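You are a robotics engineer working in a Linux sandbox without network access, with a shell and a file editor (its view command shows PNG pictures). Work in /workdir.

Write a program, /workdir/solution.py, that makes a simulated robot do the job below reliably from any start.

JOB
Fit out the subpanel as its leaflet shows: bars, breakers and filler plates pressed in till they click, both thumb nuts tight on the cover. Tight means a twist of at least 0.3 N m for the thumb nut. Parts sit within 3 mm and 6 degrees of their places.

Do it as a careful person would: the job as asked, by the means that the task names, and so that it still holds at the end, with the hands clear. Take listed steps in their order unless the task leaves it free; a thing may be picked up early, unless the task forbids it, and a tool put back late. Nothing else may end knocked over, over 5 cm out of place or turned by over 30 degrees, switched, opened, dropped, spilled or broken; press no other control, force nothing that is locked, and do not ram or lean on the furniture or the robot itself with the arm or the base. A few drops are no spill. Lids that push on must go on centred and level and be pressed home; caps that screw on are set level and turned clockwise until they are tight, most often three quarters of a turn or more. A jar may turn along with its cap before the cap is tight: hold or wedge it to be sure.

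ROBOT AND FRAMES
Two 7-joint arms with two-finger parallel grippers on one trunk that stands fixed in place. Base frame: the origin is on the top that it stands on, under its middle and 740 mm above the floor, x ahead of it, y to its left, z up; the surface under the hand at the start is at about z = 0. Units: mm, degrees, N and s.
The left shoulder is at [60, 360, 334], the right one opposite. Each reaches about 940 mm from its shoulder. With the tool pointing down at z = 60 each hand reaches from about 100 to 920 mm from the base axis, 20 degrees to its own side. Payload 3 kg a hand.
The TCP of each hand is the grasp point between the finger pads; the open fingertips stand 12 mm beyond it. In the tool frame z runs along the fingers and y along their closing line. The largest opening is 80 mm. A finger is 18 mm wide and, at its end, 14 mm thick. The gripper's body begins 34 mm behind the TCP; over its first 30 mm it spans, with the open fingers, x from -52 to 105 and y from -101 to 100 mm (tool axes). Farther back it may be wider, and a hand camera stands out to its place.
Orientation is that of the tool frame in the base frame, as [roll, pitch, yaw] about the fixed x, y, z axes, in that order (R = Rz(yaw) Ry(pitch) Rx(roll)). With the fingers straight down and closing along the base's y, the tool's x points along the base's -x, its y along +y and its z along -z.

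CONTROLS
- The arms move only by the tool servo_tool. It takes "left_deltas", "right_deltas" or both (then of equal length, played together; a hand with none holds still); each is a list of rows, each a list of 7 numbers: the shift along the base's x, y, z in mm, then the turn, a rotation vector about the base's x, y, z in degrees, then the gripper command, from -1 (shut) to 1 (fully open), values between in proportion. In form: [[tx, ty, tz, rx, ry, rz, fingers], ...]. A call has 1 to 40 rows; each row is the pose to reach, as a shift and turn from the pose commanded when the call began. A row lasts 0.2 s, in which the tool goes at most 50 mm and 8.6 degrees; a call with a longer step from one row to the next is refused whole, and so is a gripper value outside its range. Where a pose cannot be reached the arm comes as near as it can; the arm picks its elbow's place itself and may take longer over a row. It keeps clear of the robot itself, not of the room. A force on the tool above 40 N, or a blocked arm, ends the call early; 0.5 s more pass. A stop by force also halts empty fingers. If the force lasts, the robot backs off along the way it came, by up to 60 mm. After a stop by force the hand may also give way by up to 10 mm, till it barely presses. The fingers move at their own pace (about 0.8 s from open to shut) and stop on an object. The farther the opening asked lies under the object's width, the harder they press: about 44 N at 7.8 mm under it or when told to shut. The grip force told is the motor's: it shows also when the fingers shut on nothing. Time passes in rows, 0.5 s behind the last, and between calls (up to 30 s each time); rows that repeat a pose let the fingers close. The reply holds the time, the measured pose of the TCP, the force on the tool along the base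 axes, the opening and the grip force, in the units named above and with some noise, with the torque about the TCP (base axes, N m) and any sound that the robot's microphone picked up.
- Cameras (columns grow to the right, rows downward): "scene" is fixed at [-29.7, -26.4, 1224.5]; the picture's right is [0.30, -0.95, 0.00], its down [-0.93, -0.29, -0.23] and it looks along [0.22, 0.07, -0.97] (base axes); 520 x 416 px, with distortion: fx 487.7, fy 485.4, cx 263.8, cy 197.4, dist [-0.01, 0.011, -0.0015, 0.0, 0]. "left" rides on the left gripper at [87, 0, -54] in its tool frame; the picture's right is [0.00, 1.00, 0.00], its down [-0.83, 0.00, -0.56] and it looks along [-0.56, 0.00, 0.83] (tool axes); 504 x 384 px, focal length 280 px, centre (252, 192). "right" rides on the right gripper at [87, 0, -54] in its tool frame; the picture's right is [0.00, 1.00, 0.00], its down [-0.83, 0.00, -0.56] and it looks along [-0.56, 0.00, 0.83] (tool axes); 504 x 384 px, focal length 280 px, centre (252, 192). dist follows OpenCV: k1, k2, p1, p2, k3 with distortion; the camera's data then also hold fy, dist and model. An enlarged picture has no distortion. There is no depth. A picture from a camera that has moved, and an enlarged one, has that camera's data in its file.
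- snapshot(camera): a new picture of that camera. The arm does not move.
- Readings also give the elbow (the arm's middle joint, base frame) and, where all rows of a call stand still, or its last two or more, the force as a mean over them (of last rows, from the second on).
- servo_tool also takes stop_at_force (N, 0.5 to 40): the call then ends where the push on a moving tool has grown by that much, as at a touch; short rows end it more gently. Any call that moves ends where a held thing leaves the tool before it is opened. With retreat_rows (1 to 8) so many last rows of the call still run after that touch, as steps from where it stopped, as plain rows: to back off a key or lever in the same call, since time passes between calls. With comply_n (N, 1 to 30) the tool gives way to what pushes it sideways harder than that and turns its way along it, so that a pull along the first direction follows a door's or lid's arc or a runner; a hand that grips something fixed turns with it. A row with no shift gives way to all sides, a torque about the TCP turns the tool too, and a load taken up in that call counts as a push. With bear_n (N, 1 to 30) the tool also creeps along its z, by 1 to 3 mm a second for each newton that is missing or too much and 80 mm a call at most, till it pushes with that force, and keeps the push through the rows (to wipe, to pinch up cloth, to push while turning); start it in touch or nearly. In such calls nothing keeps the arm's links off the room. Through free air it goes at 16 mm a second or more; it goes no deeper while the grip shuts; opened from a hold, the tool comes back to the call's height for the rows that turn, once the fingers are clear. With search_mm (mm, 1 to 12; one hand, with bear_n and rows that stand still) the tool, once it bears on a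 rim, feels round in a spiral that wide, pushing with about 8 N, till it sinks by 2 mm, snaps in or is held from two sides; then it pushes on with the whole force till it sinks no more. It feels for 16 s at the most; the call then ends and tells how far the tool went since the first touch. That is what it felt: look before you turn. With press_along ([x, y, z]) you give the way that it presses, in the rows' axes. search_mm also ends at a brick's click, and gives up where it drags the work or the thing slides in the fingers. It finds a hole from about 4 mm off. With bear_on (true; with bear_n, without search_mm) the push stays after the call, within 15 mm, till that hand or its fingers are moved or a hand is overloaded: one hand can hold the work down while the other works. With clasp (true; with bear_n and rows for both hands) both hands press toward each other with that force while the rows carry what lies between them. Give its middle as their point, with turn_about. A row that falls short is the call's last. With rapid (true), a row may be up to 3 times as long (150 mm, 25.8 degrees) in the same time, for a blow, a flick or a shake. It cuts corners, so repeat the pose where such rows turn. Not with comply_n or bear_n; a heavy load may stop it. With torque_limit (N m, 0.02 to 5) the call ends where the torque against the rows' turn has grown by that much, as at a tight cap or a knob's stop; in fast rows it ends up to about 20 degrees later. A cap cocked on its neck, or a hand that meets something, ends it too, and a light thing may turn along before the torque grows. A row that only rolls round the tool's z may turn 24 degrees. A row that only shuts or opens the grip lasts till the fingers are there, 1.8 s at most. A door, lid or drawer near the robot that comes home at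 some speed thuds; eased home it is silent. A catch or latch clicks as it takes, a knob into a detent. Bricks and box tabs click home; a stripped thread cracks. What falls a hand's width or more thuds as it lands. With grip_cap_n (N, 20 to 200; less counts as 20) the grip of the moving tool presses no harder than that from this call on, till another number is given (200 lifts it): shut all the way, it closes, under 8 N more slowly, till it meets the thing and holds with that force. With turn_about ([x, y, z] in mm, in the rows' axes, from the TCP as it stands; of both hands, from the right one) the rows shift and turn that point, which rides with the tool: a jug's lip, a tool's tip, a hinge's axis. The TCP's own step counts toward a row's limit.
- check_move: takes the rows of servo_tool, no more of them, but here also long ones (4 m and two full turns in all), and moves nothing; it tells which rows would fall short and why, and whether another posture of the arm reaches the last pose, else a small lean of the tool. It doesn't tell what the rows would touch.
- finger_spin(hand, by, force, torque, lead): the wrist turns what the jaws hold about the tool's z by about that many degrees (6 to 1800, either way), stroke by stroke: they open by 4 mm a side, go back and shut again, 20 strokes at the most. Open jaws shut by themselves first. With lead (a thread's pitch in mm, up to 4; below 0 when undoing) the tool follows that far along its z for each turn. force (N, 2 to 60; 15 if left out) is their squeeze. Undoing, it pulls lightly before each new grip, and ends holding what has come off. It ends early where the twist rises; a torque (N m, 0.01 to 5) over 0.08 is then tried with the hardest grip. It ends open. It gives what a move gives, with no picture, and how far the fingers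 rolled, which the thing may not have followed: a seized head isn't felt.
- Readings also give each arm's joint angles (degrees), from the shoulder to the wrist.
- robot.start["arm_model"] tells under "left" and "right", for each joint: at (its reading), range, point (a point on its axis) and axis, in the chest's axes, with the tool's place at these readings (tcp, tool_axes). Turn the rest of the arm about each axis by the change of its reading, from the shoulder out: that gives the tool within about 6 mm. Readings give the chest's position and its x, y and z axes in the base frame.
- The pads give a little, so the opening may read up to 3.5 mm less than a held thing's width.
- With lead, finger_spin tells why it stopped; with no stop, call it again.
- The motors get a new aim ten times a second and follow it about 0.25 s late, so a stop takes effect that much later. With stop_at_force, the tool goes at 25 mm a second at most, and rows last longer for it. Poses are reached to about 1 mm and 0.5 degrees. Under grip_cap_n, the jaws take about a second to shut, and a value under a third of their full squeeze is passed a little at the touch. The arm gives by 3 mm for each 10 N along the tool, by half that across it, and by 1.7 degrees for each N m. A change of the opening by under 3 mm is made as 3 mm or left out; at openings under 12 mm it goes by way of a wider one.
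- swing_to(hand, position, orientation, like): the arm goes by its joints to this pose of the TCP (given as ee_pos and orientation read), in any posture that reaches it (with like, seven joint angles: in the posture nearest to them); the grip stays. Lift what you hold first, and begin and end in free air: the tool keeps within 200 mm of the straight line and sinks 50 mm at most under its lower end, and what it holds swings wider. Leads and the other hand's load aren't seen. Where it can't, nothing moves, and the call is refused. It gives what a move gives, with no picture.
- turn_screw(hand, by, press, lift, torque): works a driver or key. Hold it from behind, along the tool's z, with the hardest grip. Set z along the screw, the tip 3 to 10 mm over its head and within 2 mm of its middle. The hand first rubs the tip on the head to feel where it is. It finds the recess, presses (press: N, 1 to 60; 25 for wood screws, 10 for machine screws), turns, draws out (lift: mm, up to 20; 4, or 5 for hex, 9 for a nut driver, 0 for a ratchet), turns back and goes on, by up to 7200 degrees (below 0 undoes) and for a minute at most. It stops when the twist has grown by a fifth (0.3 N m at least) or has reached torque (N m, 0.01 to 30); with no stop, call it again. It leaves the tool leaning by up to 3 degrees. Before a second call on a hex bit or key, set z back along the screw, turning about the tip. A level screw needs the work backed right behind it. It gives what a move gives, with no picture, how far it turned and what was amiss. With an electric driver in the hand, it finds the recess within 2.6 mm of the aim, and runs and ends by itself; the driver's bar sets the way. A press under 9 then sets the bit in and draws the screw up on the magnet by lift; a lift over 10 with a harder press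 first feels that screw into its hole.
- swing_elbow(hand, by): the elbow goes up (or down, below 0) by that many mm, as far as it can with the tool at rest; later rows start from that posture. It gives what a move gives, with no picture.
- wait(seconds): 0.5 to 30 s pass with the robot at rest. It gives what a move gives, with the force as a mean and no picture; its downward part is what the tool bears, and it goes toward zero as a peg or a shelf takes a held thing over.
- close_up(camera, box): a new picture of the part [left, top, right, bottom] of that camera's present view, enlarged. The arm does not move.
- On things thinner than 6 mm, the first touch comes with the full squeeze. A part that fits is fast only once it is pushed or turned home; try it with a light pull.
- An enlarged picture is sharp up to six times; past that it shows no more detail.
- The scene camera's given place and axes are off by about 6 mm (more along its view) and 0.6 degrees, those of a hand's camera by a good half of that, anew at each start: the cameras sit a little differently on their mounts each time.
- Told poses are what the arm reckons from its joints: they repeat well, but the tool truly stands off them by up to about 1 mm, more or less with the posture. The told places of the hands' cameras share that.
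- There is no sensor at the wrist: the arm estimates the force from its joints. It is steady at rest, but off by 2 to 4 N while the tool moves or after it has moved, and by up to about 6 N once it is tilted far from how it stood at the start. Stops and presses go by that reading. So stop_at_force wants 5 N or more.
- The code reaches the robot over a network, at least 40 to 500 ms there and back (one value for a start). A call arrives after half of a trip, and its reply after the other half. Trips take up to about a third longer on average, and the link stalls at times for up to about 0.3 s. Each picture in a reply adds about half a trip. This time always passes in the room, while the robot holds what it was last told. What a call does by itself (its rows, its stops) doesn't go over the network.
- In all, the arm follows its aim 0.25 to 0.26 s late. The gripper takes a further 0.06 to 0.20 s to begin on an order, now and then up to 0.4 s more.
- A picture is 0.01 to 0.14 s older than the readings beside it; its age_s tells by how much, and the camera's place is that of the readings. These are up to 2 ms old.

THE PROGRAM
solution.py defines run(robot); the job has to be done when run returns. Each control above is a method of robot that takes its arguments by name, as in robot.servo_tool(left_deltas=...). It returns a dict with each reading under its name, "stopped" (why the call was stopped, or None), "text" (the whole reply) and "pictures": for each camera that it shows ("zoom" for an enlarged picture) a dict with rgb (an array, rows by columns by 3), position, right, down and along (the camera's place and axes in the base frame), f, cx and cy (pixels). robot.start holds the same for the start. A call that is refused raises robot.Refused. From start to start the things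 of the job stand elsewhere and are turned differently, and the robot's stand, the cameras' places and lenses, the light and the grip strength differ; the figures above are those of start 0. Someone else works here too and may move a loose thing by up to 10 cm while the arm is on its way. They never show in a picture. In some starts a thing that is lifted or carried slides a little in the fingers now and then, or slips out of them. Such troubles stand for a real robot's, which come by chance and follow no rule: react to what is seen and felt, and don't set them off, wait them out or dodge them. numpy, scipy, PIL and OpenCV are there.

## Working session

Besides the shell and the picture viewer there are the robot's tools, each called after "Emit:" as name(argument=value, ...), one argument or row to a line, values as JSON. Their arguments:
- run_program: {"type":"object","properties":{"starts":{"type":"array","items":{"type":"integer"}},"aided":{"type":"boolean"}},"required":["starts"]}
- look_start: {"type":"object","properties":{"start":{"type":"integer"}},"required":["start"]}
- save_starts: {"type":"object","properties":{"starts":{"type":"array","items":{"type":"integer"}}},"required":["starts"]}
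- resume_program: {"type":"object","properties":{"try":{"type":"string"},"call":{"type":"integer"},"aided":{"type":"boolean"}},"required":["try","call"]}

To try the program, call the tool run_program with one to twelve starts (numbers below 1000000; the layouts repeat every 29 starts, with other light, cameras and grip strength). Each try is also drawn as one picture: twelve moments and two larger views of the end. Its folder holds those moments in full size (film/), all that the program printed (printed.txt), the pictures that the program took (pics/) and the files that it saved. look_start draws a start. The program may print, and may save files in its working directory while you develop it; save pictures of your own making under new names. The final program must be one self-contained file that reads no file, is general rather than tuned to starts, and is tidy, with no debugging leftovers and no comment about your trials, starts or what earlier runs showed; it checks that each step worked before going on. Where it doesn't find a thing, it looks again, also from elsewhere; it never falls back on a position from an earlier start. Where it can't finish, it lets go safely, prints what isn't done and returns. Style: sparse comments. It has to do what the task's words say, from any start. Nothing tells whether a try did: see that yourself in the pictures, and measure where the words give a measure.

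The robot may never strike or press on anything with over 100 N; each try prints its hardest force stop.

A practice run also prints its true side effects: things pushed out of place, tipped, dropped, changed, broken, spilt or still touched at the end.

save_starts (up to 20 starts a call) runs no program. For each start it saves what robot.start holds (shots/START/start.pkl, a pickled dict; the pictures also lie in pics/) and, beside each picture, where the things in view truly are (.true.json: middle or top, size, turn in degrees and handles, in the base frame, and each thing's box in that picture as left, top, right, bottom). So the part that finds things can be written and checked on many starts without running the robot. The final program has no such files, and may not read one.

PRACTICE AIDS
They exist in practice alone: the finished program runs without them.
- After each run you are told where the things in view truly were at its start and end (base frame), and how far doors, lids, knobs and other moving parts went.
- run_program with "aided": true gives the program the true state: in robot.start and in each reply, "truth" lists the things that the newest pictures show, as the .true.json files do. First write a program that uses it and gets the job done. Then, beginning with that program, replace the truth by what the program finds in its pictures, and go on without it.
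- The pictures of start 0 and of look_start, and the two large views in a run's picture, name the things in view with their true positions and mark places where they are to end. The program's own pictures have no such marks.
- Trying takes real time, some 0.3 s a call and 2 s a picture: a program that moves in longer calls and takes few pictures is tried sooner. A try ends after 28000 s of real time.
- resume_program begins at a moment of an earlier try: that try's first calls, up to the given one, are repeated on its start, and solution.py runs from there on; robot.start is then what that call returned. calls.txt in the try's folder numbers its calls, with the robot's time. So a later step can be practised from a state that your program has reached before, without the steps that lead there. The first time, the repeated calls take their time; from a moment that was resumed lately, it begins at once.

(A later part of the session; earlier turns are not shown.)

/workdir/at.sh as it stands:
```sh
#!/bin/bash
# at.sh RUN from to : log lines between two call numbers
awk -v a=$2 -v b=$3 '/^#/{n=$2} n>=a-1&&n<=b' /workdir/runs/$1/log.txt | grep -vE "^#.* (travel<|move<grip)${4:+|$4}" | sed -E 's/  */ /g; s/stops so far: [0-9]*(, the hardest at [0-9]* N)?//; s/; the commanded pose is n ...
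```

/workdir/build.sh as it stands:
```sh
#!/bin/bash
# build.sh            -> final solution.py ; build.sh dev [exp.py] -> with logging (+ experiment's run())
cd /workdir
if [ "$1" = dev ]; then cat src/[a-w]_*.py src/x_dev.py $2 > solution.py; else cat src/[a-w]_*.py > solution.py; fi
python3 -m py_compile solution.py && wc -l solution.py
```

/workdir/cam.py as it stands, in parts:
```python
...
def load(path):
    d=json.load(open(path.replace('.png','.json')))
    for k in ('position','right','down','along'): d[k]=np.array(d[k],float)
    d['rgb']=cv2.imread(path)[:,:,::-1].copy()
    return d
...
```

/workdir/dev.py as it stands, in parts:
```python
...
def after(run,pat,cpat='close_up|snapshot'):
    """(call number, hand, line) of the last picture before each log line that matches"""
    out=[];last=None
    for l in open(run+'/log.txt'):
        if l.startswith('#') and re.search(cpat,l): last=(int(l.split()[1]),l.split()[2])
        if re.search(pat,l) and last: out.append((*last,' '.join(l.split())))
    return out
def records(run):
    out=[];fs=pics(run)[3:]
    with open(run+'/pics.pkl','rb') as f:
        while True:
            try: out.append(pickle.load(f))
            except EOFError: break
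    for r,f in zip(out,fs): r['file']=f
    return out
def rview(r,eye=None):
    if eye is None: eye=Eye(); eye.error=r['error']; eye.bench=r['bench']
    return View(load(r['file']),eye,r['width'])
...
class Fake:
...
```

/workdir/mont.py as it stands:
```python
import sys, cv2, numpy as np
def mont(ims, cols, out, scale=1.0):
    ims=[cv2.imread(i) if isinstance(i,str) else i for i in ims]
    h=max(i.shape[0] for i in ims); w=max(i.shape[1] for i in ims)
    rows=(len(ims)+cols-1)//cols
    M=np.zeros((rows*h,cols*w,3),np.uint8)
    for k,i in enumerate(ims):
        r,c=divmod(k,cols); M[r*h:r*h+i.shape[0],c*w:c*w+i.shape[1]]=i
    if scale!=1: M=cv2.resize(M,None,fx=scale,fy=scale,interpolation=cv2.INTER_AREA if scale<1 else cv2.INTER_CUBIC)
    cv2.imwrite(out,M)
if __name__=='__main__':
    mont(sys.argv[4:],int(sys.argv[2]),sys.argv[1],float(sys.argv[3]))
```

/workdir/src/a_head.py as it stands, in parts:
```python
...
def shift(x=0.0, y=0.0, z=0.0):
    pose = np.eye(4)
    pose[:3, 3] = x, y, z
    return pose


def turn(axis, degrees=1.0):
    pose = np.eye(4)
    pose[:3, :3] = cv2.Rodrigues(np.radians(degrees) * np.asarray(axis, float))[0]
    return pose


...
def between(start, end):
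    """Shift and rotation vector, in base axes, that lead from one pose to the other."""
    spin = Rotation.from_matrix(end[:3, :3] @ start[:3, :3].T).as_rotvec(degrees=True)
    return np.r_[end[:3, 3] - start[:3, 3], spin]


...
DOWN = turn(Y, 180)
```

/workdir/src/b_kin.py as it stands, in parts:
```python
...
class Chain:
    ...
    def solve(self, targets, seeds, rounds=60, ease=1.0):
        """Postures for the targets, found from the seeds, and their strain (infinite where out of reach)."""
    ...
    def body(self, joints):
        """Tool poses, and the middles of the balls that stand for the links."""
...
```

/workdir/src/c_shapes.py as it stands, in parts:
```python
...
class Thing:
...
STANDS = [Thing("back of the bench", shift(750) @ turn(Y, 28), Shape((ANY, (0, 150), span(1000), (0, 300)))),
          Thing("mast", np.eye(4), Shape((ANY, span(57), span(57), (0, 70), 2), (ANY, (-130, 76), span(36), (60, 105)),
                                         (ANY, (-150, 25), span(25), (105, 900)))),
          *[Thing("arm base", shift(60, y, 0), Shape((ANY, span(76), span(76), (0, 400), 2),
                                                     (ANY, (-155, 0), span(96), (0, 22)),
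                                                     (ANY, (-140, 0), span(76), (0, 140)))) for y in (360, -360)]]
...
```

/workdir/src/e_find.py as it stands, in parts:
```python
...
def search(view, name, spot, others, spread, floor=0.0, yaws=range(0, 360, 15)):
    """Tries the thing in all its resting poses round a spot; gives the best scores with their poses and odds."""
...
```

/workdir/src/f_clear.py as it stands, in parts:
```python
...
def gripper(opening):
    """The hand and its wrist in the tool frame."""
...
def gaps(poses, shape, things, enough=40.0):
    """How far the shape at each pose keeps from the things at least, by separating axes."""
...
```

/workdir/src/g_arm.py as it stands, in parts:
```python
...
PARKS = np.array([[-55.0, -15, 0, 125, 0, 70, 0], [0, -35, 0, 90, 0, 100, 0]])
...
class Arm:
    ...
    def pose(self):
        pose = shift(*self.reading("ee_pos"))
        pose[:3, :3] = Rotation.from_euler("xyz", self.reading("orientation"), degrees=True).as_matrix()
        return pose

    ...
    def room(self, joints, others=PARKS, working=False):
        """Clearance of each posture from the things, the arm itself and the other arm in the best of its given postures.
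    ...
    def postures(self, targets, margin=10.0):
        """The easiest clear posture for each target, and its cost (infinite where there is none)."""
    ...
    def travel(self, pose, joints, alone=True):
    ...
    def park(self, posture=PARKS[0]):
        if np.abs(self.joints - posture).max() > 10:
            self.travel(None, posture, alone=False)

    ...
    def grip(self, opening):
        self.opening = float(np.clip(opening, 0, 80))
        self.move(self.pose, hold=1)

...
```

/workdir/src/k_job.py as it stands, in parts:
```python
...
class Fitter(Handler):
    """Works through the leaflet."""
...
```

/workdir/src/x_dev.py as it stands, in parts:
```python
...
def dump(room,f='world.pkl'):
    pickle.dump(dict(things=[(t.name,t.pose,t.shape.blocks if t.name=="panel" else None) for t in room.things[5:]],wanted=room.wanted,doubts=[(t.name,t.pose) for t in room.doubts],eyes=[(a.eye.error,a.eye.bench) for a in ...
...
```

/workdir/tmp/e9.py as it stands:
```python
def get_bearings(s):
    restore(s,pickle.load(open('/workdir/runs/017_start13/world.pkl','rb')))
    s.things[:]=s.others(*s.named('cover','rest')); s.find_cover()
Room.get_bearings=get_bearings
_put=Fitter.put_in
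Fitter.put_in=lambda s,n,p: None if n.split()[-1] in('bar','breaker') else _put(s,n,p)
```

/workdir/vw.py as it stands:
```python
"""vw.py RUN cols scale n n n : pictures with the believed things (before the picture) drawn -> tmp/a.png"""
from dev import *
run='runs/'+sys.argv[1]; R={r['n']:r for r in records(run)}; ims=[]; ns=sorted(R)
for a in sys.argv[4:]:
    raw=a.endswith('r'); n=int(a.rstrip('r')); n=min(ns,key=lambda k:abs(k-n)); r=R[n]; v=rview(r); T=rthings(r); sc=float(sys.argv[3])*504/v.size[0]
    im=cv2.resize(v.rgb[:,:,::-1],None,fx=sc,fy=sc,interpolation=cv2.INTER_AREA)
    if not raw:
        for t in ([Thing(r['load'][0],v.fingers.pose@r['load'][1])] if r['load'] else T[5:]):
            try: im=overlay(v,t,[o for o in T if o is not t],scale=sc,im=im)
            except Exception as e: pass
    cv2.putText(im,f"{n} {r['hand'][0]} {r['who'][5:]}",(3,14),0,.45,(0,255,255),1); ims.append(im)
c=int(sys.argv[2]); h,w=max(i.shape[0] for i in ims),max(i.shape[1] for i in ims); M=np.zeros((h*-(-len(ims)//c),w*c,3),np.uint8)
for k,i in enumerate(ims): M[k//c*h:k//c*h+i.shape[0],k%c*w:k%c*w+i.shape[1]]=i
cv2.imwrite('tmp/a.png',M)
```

```bash
cd /workdir && W=260 ./at.sh 026_start92 921 928 | cut -c1-260; grep -h "screw_on<seat<g.*'by'" runs/026_start{88,95}/log.txt runs/024_start{0,4}/log.txt | sed -E 's/  */ /g; s/\{.*\}//; s/screw_on<seat<g//; s/stops so far: [0-9]*(, the hardest at [0-9]* N)?//' | cut -c1-170; python3 - <<'E'
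import sys; sys.path.insert(0,'/workdir')
from dev import *
for run,n in (('026_start90',1158),('026_start92',922),('026_start88',860),('026_start88',893),('024_start0',0),('024_start4',0)):
    for r in records('runs/'+run):
        if 'screw_on' in r['who'] or (r['load'] and r['load'][0]=='thumb nut' and abs(rview(r).fingers.pose[2,3]-86)<5 and (n==0 or abs(r['n']-n)<12)): print(run,r['n'],r['hand'],r['joints'])
E
```

```text
# 920 r move<screw_on<seat 1691.9 [306.2 350.2 84.1] F [1.2 0.3 3.7] w 25.9 {'bear_n': 6, 'turn_about': [-0.380119059232527, -0.4454623349660096, -6.807042309174108]}
# 921 r look<gauge<gauge close_up
 gauge 0.1s True 0.9 0.9 [-0.32 0.39 15.79] [0. -0. -1.]
# 922 r screw_on<seat<g 1760.4 [305.8 350.1 81.5] F [0.3 -0.1 0.6] w 40.8 {'by': 1800, 'force': 35, 'torque': 0.6, 'lead': 1.0} fingers rolled: 1120.0 strokes: 7
# 923 r screw_on<seat<g 1806.8 [305.7 350.3 77.6] F [1.4 -0.8 -0.5] w 25.9 {'by': 1800, 'force': 35, 'torque': 0.6, 'lead': 1.0} heard: pop fingers rolled: 170.0 strokes: 3 stopped: it has come off its thread and is still held
# 924 r screw_on<seat<g 1834.1 [305.7 350.4 77.6] F [1. -0.8 -0.7] w 40.4 {'by': 1800, 'force': 35, 'torque': 0.6, 'lead': 1.0} fingers rolled: 203.0 strokes: 4 stopped: it turns too hard, or the strokes slip, at about 0.56 N m
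# 925 r screw_on<seat<g 1865.0 [327.8 354. 81.8] F [0.3 -3.6 0.2] w 35.1 {'by': 1800, 'force': 35, 'torque': 0.6, 'lead': 1.0} heard: pop, pop  stopped: the force on the tool passed its limit at 40 N  fingers rolled: 342.0 strokes: 5
# 926 r screw_on<seat<g 1867.4 [328.7 352.2 82.2] F [1.1 0.5 -0.6] w 0.0 {'by': 1800, 'force': 35, 'torque': 0.6, 'lead': 1.0} heard: snap, snap  fingers rolled: 0.0 strokes: 0 stopped: the jaws are shut, and hold nothing
# 927 r move<dip<__exit__ 1870.0 [328.4 351.6 181.5] F [0.2 -1.2 -1.2] w 0.0 
SETBACK 927 the thumb nut came off its stud
>> take_stock [305.91 350.57] ['thumb nut']
# 928 r swing<travel<park 1874.5 [574.9 -10.3 572.3] F [0.7 -1.4 -0.4] w 0.0 
# 869 r  1721.4 [304.1 351.6 82.3] F [-1.4 0.1 1.7] w 39.8  fingers rolled: 930.0 strokes: 7
# 870 r  1782.9 [304. 350.6 81.2] F [0. 0.7 1.2] w 39.8  fingers rolled: 676.0 strokes: 6
# 871 r  1810.5 [304. 352.6 80.5] F [-0.8 1. 2.3] w 40.7  fingers rolled: 146.0 strokes: 4 stopped: the twist at the wrist rose to the torque asked for
# 872 r  1849.8 [304.3 351.1 79.7] F [-1.1 -0.3 2.1] w 40.7  fingers rolled: 241.0 strokes: 5 stopped: the twist at the wrist rose to the torque asked for
# 898 r  1961.9 [304.5 49.1 81.3] F [-0.1 -0.6 1.5] w 41.2  fingers rolled: 950.0 strokes: 6
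# 899 r  2031.2 [304.8 49.7 78.9] F [-0.7 0.4 -0.1] w 40.7  fingers rolled: 615.0 strokes: 7 stopped: the twist at the wrist rose to the torque asked for
# 900 r  2096.9 [304.7 49.7 78.4] F [-1. 0.5 0.8] w 40.8  fingers rolled: 880.0 strokes: 6
# 901 r  2165.6 [304.4 48.1 79.2] F [-1. -0.6 1.4] w 40.8  fingers rolled: 721.0 strokes: 7
# 902 r  2229.9 [304.6 49.1 79.2] F [-1.7 0.5 1.5] w 40.8  fingers rolled: 720.0 strokes: 5
# 903 r  2302.1 [305.1 49.4 79.4] F [-1.4 2.2 -0.1] w 40.8  fingers rolled: 477.0 strokes: 8 stopped: the twist at the wrist rose to the torque asked for
# 719 r  1273.1 [305.2 151.2 84.9] F [-1. 0.5 0.1] w 25.7  fingers rolled: 60.0 strokes: 2 stopped: it has come off its thread and is still held
# 720 r  1311.0 [305.1 150.8 84. ] F [0.5 1.2 1.2] w 25.7  heard: pop fingers rolled: 190.0 strokes: 3 stopped: it has come off its thread and is still held
# 721 r  1376.0 [305. 152.3 85.1] F [-0.9 1.3 -1.1] w 40.6  fingers rolled: 1080.0 strokes: 7
# 722 r  1442.3 [305.3 151. 85.7] F [-0.4 0.5 -0.4] w 40.6  fingers rolled: 554.0 strokes: 7
# 723 r  1470.7 [305.4 151.5 86.1] F [-0.4 0.6 0.6] w 39.8  fingers rolled: 273.0 strokes: 4 stopped: the twist at the wrist rose to the torque asked for
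# 724 r  1522.9 [305.2 151.5 86.8] F [-1.2 1.6 -0.2] w 40.2  fingers rolled: 545.0 strokes: 6 stopped: it turns too hard, or the strokes slip, at about 0.55 N m
# 753 l  1643.8 [ 305. -151.6 81.4] F [-1.5 1.7 0.5] w 41.0  fingers rolled: 1040.0 strokes: 7
# 754 l  1679.6 [ 305. -151.7 80.4] F [0.6 1.9 0.1] w 40.6  fingers rolled: 319.0 strokes: 4 stopped: it turns too hard, or the strokes slip, at about 0.50 N m
# 755 l  1740.6 [ 303.5 -150.4 82.1] F [0.5 2.1 0.4] w 41.0  fingers rolled: 476.0 strokes: 6
# 756 l  1799.8 [ 305.1 -151.1 84.8] F [1.8 1.5 1.3] w 41.3  fingers rolled: 453.0 strokes: 7 stopped: it turns too hard, or the strokes slip, at about 0.47 N m
# 841 r  1584.6 [305. 351. 85.3] F [ 0.2 0.6 -0.3] w 25.8  heard: pop  fingers rolled: 40.0 strokes: 2 stopped: it has come off its thread and is still held
# 842 r  1648.8 [305.1 350.9 81.7] F [ 1. -0.5 0.1] w 39.5   fingers rolled: 1080.0 strokes: 7
# 843 r  1677.5 [300.6 349.6 81.5] F [ 0.7 -0.7 -0.4] w 26.2  heard: pop  fingers rolled: 180.0 strokes: 3 stopped: it has come off its thread and is still held
# 844 r  1737.7 [305.2 350.6 80.4] F [ 1.3 0.7 -0.5] w 40.7   fingers rolled: 485.0 strokes: 6 stopped: the twist at the wrist rose to the torque asked for
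# 845 r  1806.2 [305.8 350.4 81. ] F [0.2 1.2 0. ] w 39.9   fingers rolled: 880.0 strokes: 8
# 846 r  1887.5 [305.5 350.6 80.6] F [-0.1 0.3 -1. ] w 41.0   fingers rolled: 489.0 strokes: 9
# 847 r  1964.3 [305.1 350.5 79.8] F [ 1. -0.2 -1.7] w 41.0   fingers rolled: 819.0 strokes: 9 stopped: the twist at the wrist rose to the torque asked for
# 925 l  2190.5 [305.6 49.2 82.8] F [-0.4 0.9 -0.3] w 40.7   fingers rolled: 1040.0 strokes: 7
# 926 l  2248.4 [305.3 48.7 82.4] F [-0.2 0.4 -0.8] w 40.7   fingers rolled: 424.0 strokes: 6 stopped: the twist at the wrist rose to the torque asked for
# 927 l  2308.7 [306.2 51.1 88.4] F [-1.5 0.3 -0.7] w 40.3   fingers rolled: 890.0 strokes: 6
# 928 l  2359.3 [305.8 48.9 91.5] F [-0.6 0.8 -1.1] w 41.4   fingers rolled: 433.0 strokes: 5 stopped: the twist at the wrist rose to the torque asked for
# 1028 r  1968.7 [305.5 150.5 84.6] F [-0.8 1.5 2. ] w 25.7  heard: pop  fingers rolled: 60.0 strokes: 2 stopped: it has come off its thread and is still held
# 1029 r  2032.8 [305.2 150.7 83. ] F [-0.4 0.7 1.4] w 40.7   fingers rolled: 1090.0 strokes: 7
# 1030 r  2103.7 [305.3 151.3 85.1] F [-1.3 1.4 0.3] w 40.5   fingers rolled: 650.0 strokes: 7
# 1031 r  2134.5 [305.2 151.2 86.9] F [-0.7 0.2 0.9] w 25.7   fingers rolled: 185.0 strokes: 4 stopped: it has come off its thread and is still held
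# 1032 r  2194.5 [305.3 150.5 86.4] F [0.6 2.5 1.3] w 40.7   fingers rolled: 840.0 strokes: 6
# 1033 r  2252.1 [305.2 150.8 87.5] F [-1.1 2.4 1.4] w 25.6   fingers rolled: 420.0 strokes: 6 stopped: it has come off its thread and is still held
# 1034 r  2317.7 [305.2 150.9 85.6] F [0.2 0.8 0.7] w 60.7  heard: snap  fingers rolled: 638.0 strokes: 7
# 1035 r  2349.5 [305.2 151.2 84.9] F [-0.2 0. 0.9] w 40.1   fingers rolled: 273.0 strokes: 4 stopped: the twist at the wrist rose to the torque asked for
# 1036 r  2425.7 [305.1 151.1 85.2] F [-0.3 1.4 0.8] w 41.0   fingers rolled: 575.0 strokes: 10
# 1037 r  2491.4 [313.9 151.1 86.4] F [0.1 0.4 0.8] w 40.9   fingers rolled: 542.0 strokes: 7 stopped: the twist at the wrist rose to the torque asked for
# 1092 l  2670.6 [ 305.3 -150.5 81.5] F [-0.8 0. -1.5] w 40.9   fingers rolled: 1040.0 strokes: 7
# 1093 l  2745.0 [ 305. -150.9 84.6] F [-0.9 0.4 -1.9] w 40.1   fingers rolled: 826.0 strokes: 7 stopped: the twist at the wrist rose to the torque asked for
# 1094 l  2822.5 [ 305.3 -150.3 89.5] F [ 0.4 -0.1 -1.5] w 41.2   fingers rolled: 960.0 strokes: 7
# 1095 l  2859.2 [ 305. -150.8 90.6] F [-2.2 0.4 -2.6] w 40.0   fingers rolled: 184.0 strokes: 4 stopped: the twist at the wrist rose to the torque asked for
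026_start90 1158 right [  61.1   55.5   14.3   71.1  -14.6   55.1 -102.1]
026_start92 921 right [  60.6   55.5   14.9   71.5  -15.3   54.9 -101.5]
026_start88 868 right [  60.8   55.5   15.    71.3  -15.2   55.1 -101.2]
026_start88 897 right [ 63.6  16.   -4.  141.5   3.2  22.7  87.2]
024_start0 840 right [73.6 54.4 -3.9 71.7  4.2 53.9 69.2]
024_start0 924 left [ 23.9   8.1  25.3 156.1 -11.1  17.1 -90. ]
024_start4 1027 right [ 69.9  26.2  -5.3 123.6   4.1  30.1  61.9]
024_start4 1091 left [ 34.4  30.2  28.8 122.4 -25.6  33.2 -68.6]
```

```bash
cd /workdir
W=230 ./at.sh 026_start96 232 262 | cut -c1-230 | head -60
```

```text
# 232 r swing<travel<hover 489.2 [272.3 238.2 144.1] F [2. -3.1 0.9] w 15.5 
# 234 r look<gauge<gauge close_up
 gauge 1.7s True 0.59 0.79 [26.26 -0.11 15.76] [-0.32 -0. -0.95]
# 235 r look<sight_panel<g close_up
 sight_panel 0.2s 0.59 [-0.23 -0.32 -0.26 -0. 0. -0.18]
# 236 r move<feel<seat 495.8 [271.8 239.7 119.8] F [0.2 0.2 2.7] w 15.5 s10
# 237 r move<feel<seat 499.2 [273.1 238.9 63.6] F [-0.5 -1.2 3. ] w 15.5 s10
# 238 r look<gauge<gauge close_up
 gauge 0.1s True 0.79 0.79 [26.07 -0.07 15.9 ] [-0.32 0. -0.95]
# 239 r move<feel<seat 501.7 [273.1 239.1 58.5] F [0.3 -2.7 4.5] w 15.5 s15
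# 240 r move<feel<press_home 506.0 [272.8 238.8 45.7] F [0.4 -4.4 10.1] w 15.5 s7
# 241 r move<bear<press_home 509.6 [272.6 239.4 44.3] F [-2.4 -12.4 29.7] w 15.5 {'bear_n': 30, 'press_along': [0, 0, -1]}
# 242 r move<feel<press_home 512.0 [272.6 239.4 44.3] F [-2.9 -14. 33.8] w 15.5 s6
# 243 r move<ease<press_home 513.5 [272.5 238.6 44.2] F [2.6 2.5 9.8] w 15.5 
# 244 r move<ease<press_home 514.6 [272.5 238.6 44.2] F [2.4 3.4 4.7] w 15.5 
# 245 r move<dip<__exit__ 517.7 [271.8 236.7 142. ] F [0.4 -1.1 1.3] w 15.5 
SETBACK 245 the white bar did not click
>> seat white bar right 6.34 [-0. -0.95 -0.32]
# 246 r move<hover<working 519.6 [272.8 236.6 144.7] F [1. -0.9 1.2] w 15.5 
# 247 r look<gauge<gauge close_up
 gauge 1.8s True 0.64 0.86 [24.36 -0.12 15.04] [-0.41 0. -0.91]
SETBACK 247 the white bar has slid in the fingers
>> set_down [580. -340. 0.] [0. 0. 1.]
# 248 r swing<travel<hover 528.9 [475.1 50.9 473.1] F [0.2 0.1 1.4] w 15.5 
# 249 r swing<travel<hover 532.0 [594.1 -363. 115.9] F [0.4 -0.6 2.3] w 15.5 
# 251 r look<gauge<gauge close_up
 gauge 1.7s True 0.71 0.85 [25.14 -0.16 15.85] [-0.43 0. -0.9 ]
# 252 r move<feel<set_down 540.8 [591.8 -362.8 31.6] F [0.4 -0.1 1.2] w 15.5 s10
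# 253 r look<gauge<gauge close_up
 gauge 0.1s True 0.82 0.82 [25.16 -0.18 15.82] [-0.43 0. -0.9 ]
# 254 r move<feel<set_down 544.9 [593. -361.6 16.4] F [0.6 0.2 3.4] w 15.5 s7 stopped in row 12 (right hand): the force on the tool changed by as much as was asked; the commanded pose now lies on the row's line, as far along as th
# 256 r move<set_down<g 547.7 [594.2 -364.3 16.6] F [1.1 -0.7 2.1] w 29.6 
# 257 r move<dip<__exit__ 550.6 [594.5 -364.8 115.9] F [0. -1.6 1.7] w 29.6 
# 259 r look<confirm<set_down close_up
 locate 1.0s ['white bar'] [580. -340. 12.] -> white bar [579.13 -339.3 12. ] z [-0. -0. 1.] x [0.5 -0.87 0. ] 0.7
>> pick white bar [579.13 -339.3 12. ] right 3.6 16 [0. 0. 14.] [-0. -0. -1.]
# 260 r swing<travel<hover 558.9 [674.4 -174.5 234.7] F [1.1 -1.1 1.4] w 80.1 
# 261 r swing<travel<hover 562.2 [579.2 -339.7 114.7] F [2.1 -0.3 2.1] w 80.1 
```

```bash
cd /workdir
W=300 ./at.sh 026_start100 191 198 | cut -c1-300 | head -14; grep ">> pick" runs/026_start100/log.txt | sed -E 's/  */ /g' | awk 'NR%3==0' | cut -c1-120; echo; W=260 ./at.sh 026_start105 216 226 | head -16;  W=260 ./at.sh 026_start105 252 256 | tail -5; W=260 ./at.sh 026_start105 280 286 | tail -5
```

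```text
# 190 l move<dip<__exit__ 297.3 [272.4 44. 144.7] F [2.8 -0.3 -0.9] w 23.2 
>> put_in green bar call 190 t 297.3
>> pick green bar [238.28 -279.95 7.41] left 9.56 24 [-20. 8.52 12. ] [0.26 -0.97 -0. ]
# 191 r swing<travel<park 301.8 [379.4 -359.6 778.3] F [-0.9 1.5 1.7] w 37.2 
# 193 l swing<travel<hover 304.8 [229.4 -260.8 116. ] F [0.5 1.7 -0.1] w 23.2 
# 196 l look<confirm<pick close_up
 locate 0.9s ['green bar'] [238.28 -279.95 7.41] -> green bar [239.53 -278.61 7.41] z [-0.89 -0.4 -0.21] x [0.41 -0.91 -0. ] 0.75
# 198 l move<feel<pick 311.2 [229.3 -260.4 113.9] F [0.5 0.5 -0.6] w 40.0 s10 left hand out of reach, approached as far as the arm can: row 2 (row 2: the arm would meet the robot's body; short by 7.0 mm and 0.0 degrees)
SETBACK 198 the green bar was missed
>> take_stock [239.53 -278.61] ['green bar']
>> pick green bar [ 238.42 -279.95 7.41] left 9.62 24 [-20. 8.52 12. ] [ 0.26 -0.97 -0. ]
>> pick green bar [ 238.07 -279.7 7.41] left 11.79 24 [-38. 6.6 12. ] [-0. -1. -0.]
>> pick green bar [ 238.09 -279.68 7.41] left 13.93 24 [-20. 8.52 12. ] [ 0.26 -0.97 -0. ]
>> pick green bar [ 238.1 -279.76 7.41] left 15.05 24 [-38. 6.6 12. ] [-0. -1. -0.]
>> pick green bar [ 238.37 -279.96 7.41] left 16.77 24 [38. 8.52 12. ] [ 0.26 -0.97 -0. ]
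>> pick green bar [ 238.32 -280.13 7.41] left 18.99 24 [38. 6.6 12. ] [-0. -1. -0.]
>> pick green bar [ 238.39 -279.98 7.41] left 19.5 24 [20. 6.6 12. ] [-0. -1. -0.]
>> pick green bar [ 238.48 -280.14 7.41] left 21.24 24 [38. 8.52 12. ] [ 0.26 -0.97 -0. ]
>> pick green bar [ 238.36 -279.8 7.41] left 23.06 24 [-20. 8.52 12. ] [ 0.26 -0.97 -0. ]
>> pick green bar [ 238.36 -280.13 7.41] left 24.4 24 [38. 8.52 12. ] [ 0.26 -0.97 -0. ]

# 215 r move<dip<__exit__ 354.3 [272. 165.5 143.1] F [-0.9 -0.2 0.4] w 23.2 
>> put_in green bar call 215 t 354.3
>> drag green bar [207.56 132.76 7.41] right 1.82 [-57.51 -5.69 0. -0. -0. 30. ] 50.0 [-0. 21.63 9.35] [0. -0.94 0.34]
# 216 r swing<travel<hover 358.4 [202.5 131.7 129.1] F [-0.8 0.8 -0.8] w 23.2 
# 219 r look<confirm<drag close_up
 locate 1.1s ['green bar'] [207.56 132.76 7.41] -> green bar [207.54 133.86 7.41] z [0.97 0.15 -0.21] x [-0.15 0.99 -0. ] 0.81
# 221 r move<feel<drag 368.6 [205.2 133.8 37.3] F [-0.8 0.5 -0.8] w 50.0 s10
# 222 r move<feel<drag 370.7 [204.8 134. 31.2] F [-1.5 -0.1 -0.5] w 50.0 s7 stopped in row 7 (right hand): the force on the tool changed by as much as was asked; the commanded pose now lies on the row's line, as far along as the tool got
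# 223 r move<drag<g 373.6 [151.6 131.3 14.3] F [-0.1 0.7 -0.9] w 50.0 {'bear_n': 10, 'press_along': [0, 0, -1]}  stopped in row 11 (right hand): the force on the tool passed its limit at 40 N 
# 224 r move<dip<__exit__ 376.5 [151.6 131.4 128.8] F [-0.1 1.1 -1.8] w 50.0 
# 226 r look<confirm<drag close_up
 locate 0.9s ['green bar'] [153.7 132.79 7.4 ] -> None
SETBACK 226 the green bar is not where it was
>> take_stock [153.7 132.79] ['green bar']
# 256 r swing<swing<swing REFUSED swing_to was refused: it found no way there; nothing moved [42.1, 25.2, 37.7, 122.3, -24.1, 40.0, -31.7] [38.5, 28.3, 42.0, 122.2, -29.5, 41.1, -28.0] [-52.8, -14.9, -1.8, 124.9, -0.8, 70.1, 0.6]
# 256 r swing<swing<swing REFUSED swing_to was refused: it found no way there; nothing moved [42.1, 25.2, 37.7, 122.3, -24.1, 40.0, -31.7] [40.3, 26.7, 39.9, 122.3, -26.8, 40.5, -29.8] [-52.8, -14.9, -1.8, 124.9, -0.8, 70.1, 0.6]
# 256 r move<swing<swing 440.6 [163. 199.8 138.4] F [0.3 0.1 1.2] w 80.0 right hand out of reach, approached as far as the arm can: row 1 (row 1: the arm would meet the other arm; short by 8.0 mm and 1.0 degrees) 
SETBACK 256 swing_to was refused: it found no way there; nothing moved
>> pick green bar [157.6 166.9 7.42] right 16.7 24 [38. 6.6 12. ] [-0. -1. -0.]
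 locate 1.1s ['green bar'] [157.21 161.03 7.41] -> green bar [157.33 161.08 7.41] z [0.75 0.63 -0.21] x [-0.64 0.77 0. ] 0.45
# 285 r move<feel<pick 501.1 [132.7 190.4 103. ] F [0.1 0.9 -0.4] w 40.0 s10 right hand out of reach, approached as far as the arm can: row 4 (row 4: the arm would meet the robot's body; short by 7.0 mm and 0.0 degrees) 
# 286 r move<dip<__exit__ 502.2 [132.6 190.5 114.4] F [-0.7 0.9 0.2] w 40.0 
SETBACK 286 the green bar was missed
>> take_stock [157.33 161.08] ['green bar']
```

```bash
cd /workdir && python3 - <<'E'
import cv2,numpy as np
ims=[]
for s in (2,10,13,18,19,3):
    im=cv2.imread(f'shots/{s}/pics/000_scene.png'); im=cv2.resize(im[20:330,20:440],None,fx=1.2,fy=1.2); cv2.putText(im,str(s),(5,20),0,.7,(0,255,255),2); ims.append(im)
cv2.imwrite('tmp/a.png',np.vstack([np.hstack(ims[:3]),np.hstack(ims[3:])]))
E
```

```text
(no output)
```

View /workdir/tmp/a.png

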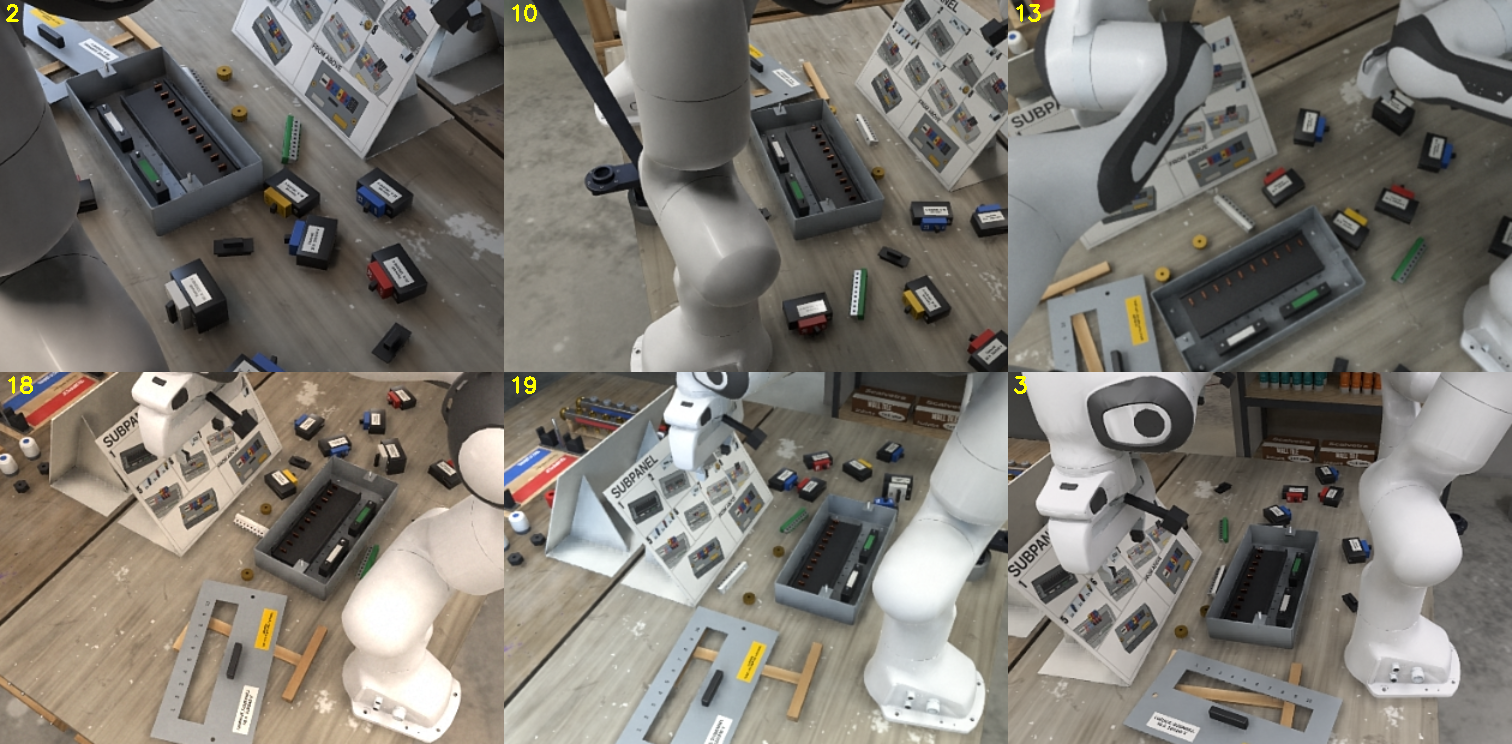

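```bash
cd /workdir
cat > tmp/e12.py <<'E'
def _run(robot):
    f=Fitter(robot); out=[]
    f.things.append(Thing('panel',shift(325,200,0)@turn(Z,-90)))
    def probe(arm,tag,base,way,z,yaw,lean):
        d=turn(Z,way)[:3,0]
        R=turn(np.cross(Z,d),lean)@turn(Z,yaw)@DOWN
        poses=[shift(*(np.r_[base,z]+r*d))@R for r in np.arange(335,95,-6)]
        rows=[[*between(arm.pose,p).tolist(),0] for p in poses]
        try: t=robot.check_move(**{arm.hand+'_deltas':rows})['text']
        except robot.Refused as e: t='REFUSED '+str(e)
        out.append(dict(tag=tag,hand=arm.hand,way=way,z=z,yaw=yaw,lean=lean,poses=poses,text=t,joints=arm.joints,other=arm.other.joints))
    f.right.park(PARKS[1])
    for yaw in range(-135,181,45):
        pose=shift(400,-200,250)@turn(Z,yaw)@DOWN
        j,c=f.left.postures(pose[None])
        if np.isinf(c[0]): continue
        f.left.travel(pose,j[0],alone=False); f.left.grip(40)
        for way in (25,70):
            for z in (15,120): probe(f.left,'other',(60,-360),way,z,yaw,0)
            probe(f.left,'other',(60,-360),way,15,yaw,25)
    f.left.park()
    for yaw in range(-135,181,45):
        pose=shift(380,-200,200)@turn(Z,yaw)@DOWN
        j,c=f.right.postures(pose[None])
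        if np.isinf(c[0]): continue
        f.right.travel(pose,j[0],alone=False); f.right.grip(40)
        for z in (15,120):
            for lean in (0,20,40): probe(f.right,'own',(60,-360),30,z,yaw,lean)
        probe(f.right,'mast',(0,0),-15,15,yaw,0)
    pickle.dump(out,open('probe.pkl','wb'))
E
./build.sh dev tmp/e12.py
```

```text
1988 solution.py
```

Emit:
run_program(
  starts=[0],
)

```text
start 0: the program ran to its end; ended at 121 s after 172 calls; force stops 0; side effects: none; picture: runs/027_start0/film.png
truly, at the start (base frame, mm): subpanel cover middle [277.0, 601.0, 22.0], turned -58.0 degrees; white neutral bar middle [461.0, -9.0, 7.0], turned 71.0 degrees; green ground bar middle [247.0, -35.0, 7.0], turned 33.0 degrees; white main breaker middle [454.0, -308.0, 25.0], turned 40.0 degrees; red breaker middle [111.0, 35.0, 12.0], turned -62.0 degrees; blue breaker middle [145.0, 169.0, 35.0], turned 157.0 degrees; blue breaker middle [316.0, -134.0, 12.0], turned 99.0 degrees; yellow breaker middle [564.0, 4.0, 12.0], turned 96.0 degrees; red breaker middle [565.0, -130.0, 12.0], turned -36.0 degrees; blue breaker middle [122.0, -76.0, 12.0], turned -119.0 degrees; filler plate middle [458.0, -213.0, 11.0], turned 49.0 degrees; filler plate middle [271.0, -222.0, 11.0], turned -73.0 degrees; thumb nut middle [216.0, 134.0, 9.0], turned -91.0 degrees; thumb nut middle [460.0, 166.0, 9.0], turned 9.0 degrees; subpanel leaflet middle [652.0, 275.0, 133.0], turned -91.0 degrees; cover rest middle [310.0, 521.0, 9.0], turned -70.0 degrees
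truly, at the end (base frame, mm): subpanel cover middle [277.0, 601.0, 22.0], turned -58.0 degrees; white neutral bar middle [461.0, -9.0, 7.0], turned 71.0 degrees; green ground bar middle [247.0, -35.0, 7.0], turned 33.0 degrees; white main breaker middle [454.0, -308.0, 25.0], turned 40.0 degrees; red breaker middle [111.0, 35.0, 12.0], turned -62.0 degrees; blue breaker middle [145.0, 169.0, 35.0], turned 157.0 degrees; blue breaker middle [316.0, -134.0, 12.0], turned 99.0 degrees; yellow breaker middle [564.0, 4.0, 12.0], turned 96.0 degrees; red breaker middle [565.0, -130.0, 12.0], turned -36.0 degrees; blue breaker middle [122.0, -76.0, 12.0], turned -119.0 degrees; filler plate middle [458.0, -213.0, 11.0], turned 49.0 degrees; filler plate middle [271.0, -222.0, 11.0], turned -73.0 degrees; thumb nut middle [216.0, 134.0, 9.0], turned -91.0 degrees; thumb nut middle [460.0, 166.0, 9.0], turned 9.0 degrees
```

```bash
cd /workdir; cat > tmp/p1.py <<'E'
import sys; sys.path.insert(0,'/workdir')
from dev import *
P=pickle.load(open('runs/027_start0/probe.pkl','rb'))
print(P[0]['text'][:700])
E
python3 tmp/p1.py
```

```text
left hand would fall short: row 31, 32, 33, 34, 35, 36, 37, 38, 39, 40 (row 31: the arm would meet the robot's body; short by 4.0 mm and 0.0 degrees; no clear posture reaches the last pose from here)
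```

```bash
cd /workdir && cat > tmp/p1.py <<'E'
import sys; sys.path.insert(0,'/workdir')
from dev import *
P=pickle.load(open('runs/027_start0/probe.pkl','rb')); F=Fitter(Fake(0)); rows={}
for p in P:
    m=re.search(r'\(row (\d+): (.*?); short by ([\d.]+)',p['text'])
    arm=F.left if p['hand']=='left' else F.right
    if not m: rows.setdefault((p['tag'],p['way'],p['z'],p['lean']),[]).append(f"{p['yaw']}:-"); continue
    k=int(m[1])-1; r=335-6*k+min(6,float(m[3])); d=turn(Z,p['way'])[:3,0]; pose=shift(*min(6,float(m[3]))*d)@p['poses'][k]
    j=arm.chain.solve([p['poses'][0]],p['joints'],40,0)[0]; j=arm.chain.solve([pose],j,40,0)[0]
    g=gaps(pose[None],gripper(40),STANDS[1:],200)[0]
    tools,balls=arm.chain.body(j); w=np.linalg.norm(balls[0,-1,:2]-(60,-360))
    rows.setdefault((p['tag'],p['way'],p['z'],p['lean']),[]).append(f"{p['yaw']}:r{r:.0f},g{g:.0f},w{w:.0f},{m[2].split()[-1][:4]}"+(f",q{j[0,3]:.0f}" if p['tag']=='own' else ''))
for k,v in rows.items(): print(*k,'|',*v)
print({re.search(r'\(row (\d+): (.*?); short',p['text'])[2] for p in P if '(row' in p['text']})
E
python3 tmp/p1.py
```

```text
other 25 15 0 | -135:r159,g27,w207,body -90:r197,g19,w235,body -45:r201,g19,w240,body 0:r203,g29,w240,body 45:r207,g28,w228,body 90:r200,g22,w253,body 135:r202,g20,w242,body 180:r159,g28,w206,body
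other 25 120 0 | -135:r125,g-7,w178,arm -90:r161,g-16,w205,arm -45:r166,g-15,w210,arm 0:r166,g-5,w209,arm 45:r214,g35,w234,arm 90:r173,g-5,w227,arm 135:r166,g-15,w211,arm 180:r130,g-1,w182,arm
other 25 15 25 | -135:r135,g27,w231,body -90:r167,g20,w253,body -45:r172,g21,w259,body 0:r164,g21,w251,body 45:r167,g19,w244,body 90:r167,g20,w291,body 135:r173,g22,w261,body 180:r135,g28,w230,body
other 70 15 0 | -135:r155,g24,w241,body -90:r159,g27,w244,body -45:r196,g18,w281,body 0:r202,g20,w286,body 45:r200,g26,w271,body 90:r209,g30,w297,body 135:r197,g19,w282,body 180:r203,g21,w288,body
other 70 120 0 | -135:r179,g48,w265,arm -90:r183,g45,w268,arm -45:r179,g1,w264,arm 0:r179,g-2,w264,arm 45:r183,g10,w255,arm 90:r183,g5,w270,arm 135:r179,g1,w264,arm 180:r183,g2,w268,arm
other 70 15 25 | -135:r131,g24,w251,body -90:r135,g19,w245,body -45:r167,g20,w277,body 0:r173,g22,w279,body 45:r161,g18,w253,body 90:r170,g22,w325,body 135:r167,g20,w281,body 180:r173,g22,w286,body
own 30 15 0 | -135:r215,g83,w210,body,q171 -90:r195,g21,w218,body,q171 -45:r203,g20,w215,body,q171 0:r195,g28,w220,body,q171 45:r209,g27,w212,shou,q171 90:r191,g17,w223,body,q171 135:r203,g20,w215,body,q171 180:r155,g25,w42,body,q171
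own 30 15 20 | -135:r197,g84,w211,shou,q171 -90:r172,g23,w215,body,q171 -45:r182,g23,w213,body,q171 0:r165,g21,w217,body,q171 45:r179,g20,w214,body,q171 90:r171,g22,w216,body,q171 135:r182,g23,w214,body,q171 180:r153,g41,w220,shou,q171
own 30 15 40 | -135:r118,g25,w206,shou,q171 -90:r143,g22,w210,body,q170 -45:r153,g22,w219,body,q169 0:r134,g22,w205,body,q171 45:r143,g17,w209,body,q170 90:r143,g22,w209,body,q170 135:r152,g21,w218,body,q169 180:r118,g19,w206,body,q171
own 30 120 0 | -135:r280,g148,w229,body,q171 -90:r261,g85,w228,shou,q171 -45:r257,g74,w223,shou,q171 0:r257,g87,w222,shou,q171 45:r257,g75,w222,shou,q171 90:r257,g81,w222,shou,q171 135:r257,g74,w222,shou,q171 180:r261,g127,w223,shou,q171
own 30 120 20 | -135:r203,g90,w225,body,q171 -90:r179,g30,w224,shou,q171 -45:r179,g20,w215,shou,q171 0:r179,g34,w214,shou,q171 45:r179,g20,w215,shou,q171 90:r179,g30,w214,shou,q171 135:r179,g20,w214,shou,q171 180:r179,g67,w214,shou,q171
own 30 120 40 | -135:r129,g36,w228,body,q171 -90:r137,g16,w228,body,q171 -45:r147,g16,w229,shou,q171 0:r125,g14,w227,body,q171 45:r122,g-4,w226,body,q171 90:r148,g27,w229,shou,q171 135:r147,g16,w229,shou,q171 180:r129,g29,w227,body,q171
mast -15 15 0 | -135:r125,g-26,w252,body -90:r154,g-21,w287,body -45:- 0:r137,g-15,w245,body 45:r123,g-26,w245,body 90:r142,g-24,w244,body 135:- 180:-
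{"the arm would meet the robot's body", 'joint 2, 4 at its end (1 is at the shoulder)', 'the arm would meet the other arm', 'joint 4, 7 at its end (1 is at the shoulder)', 'joint 4, 6 at its end (1 is at the shoulder)', 'joint 4 at its end (1 is at the shoulder)'}
```

```bash
cd /workdir
export OMP_NUM_THREADS=1; python3 - <<'E'
import sys; sys.path.insert(0,'/workdir')
from dev import *
for n,h,l in after('runs/026_start106','locate')[:34]:
    if 'None' in l: print(n,h,l[:90])
E
```

```text
138 l locate 0.8s ['yellow breaker'] [344.16 419.91 15. ] -> None
139 l locate 0.8s ['yellow breaker'] [419.9 129.48 15. ] -> None
140 l locate 0.8s ['yellow breaker'] [418.15 290.42 15. ] -> None
141 l locate 0.3s ['thumb nut'] [261.01 425.27 15. ] -> None
142 l locate 0.3s ['thumb nut'] [340.1 435.72 15. ] -> None
143 l locate 0.3s ['thumb nut'] [428.79 449.25 15. ] -> None
145 l locate 0.4s ['thumb nut'] [418.17 290.38 15. ] -> None
146 l locate 0.3s ['filler plate'] [382.97 532.46 15. ] -> None
150 l locate 0.8s ['yellow breaker'] [338.71 440.23 15. ] -> None
151 l locate 0.8s ['yellow breaker'] [417.49 293.11 15. ] -> None
152 l locate 0.4s ['thumb nut'] [339.38 437.35 15. ] -> None
153 l locate 0.4s ['thumb nut'] [444.17 450.77 15. ] -> None
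154 l locate 0.4s ['thumb nut'] [417.5 289.93 15. ] -> None
155 l locate 0.3s ['thumb nut'] [355.14 344.93 15. ] -> None
156 l locate 1.8s ['main breaker', 'white bar'] [482.6 435.55 15. ] -> None
157 l locate 1.6s ['main breaker', 'white bar'] [338.61 440.68 15. ] -> None
166 r locate 0.7s ['green bar'] [407.06 -8.86 15. ] -> None
168 r locate 2.4s ['main breaker', 'white bar'] [393.99 241.1 15. ] -> None
169 r locate 0.4s ['filler plate'] [ 339.44 -261. 15. ] -> None
177 r locate 0.8s ['yellow breaker'] [417.44 287.83 15. ] -> None
179 r locate 1.5s ['main breaker', 'white bar'] [485.68 236.61 15. ] -> None
180 r locate 0.4s ['filler plate'] [436.5 353.71 15. ] -> None
```

```bash
cd /workdir && export OMP_NUM_THREADS=1; python3 vw.py 026_start106 3 0.9 137r 145r 154r 166r 179r 175r
```

```text
(no output)
```

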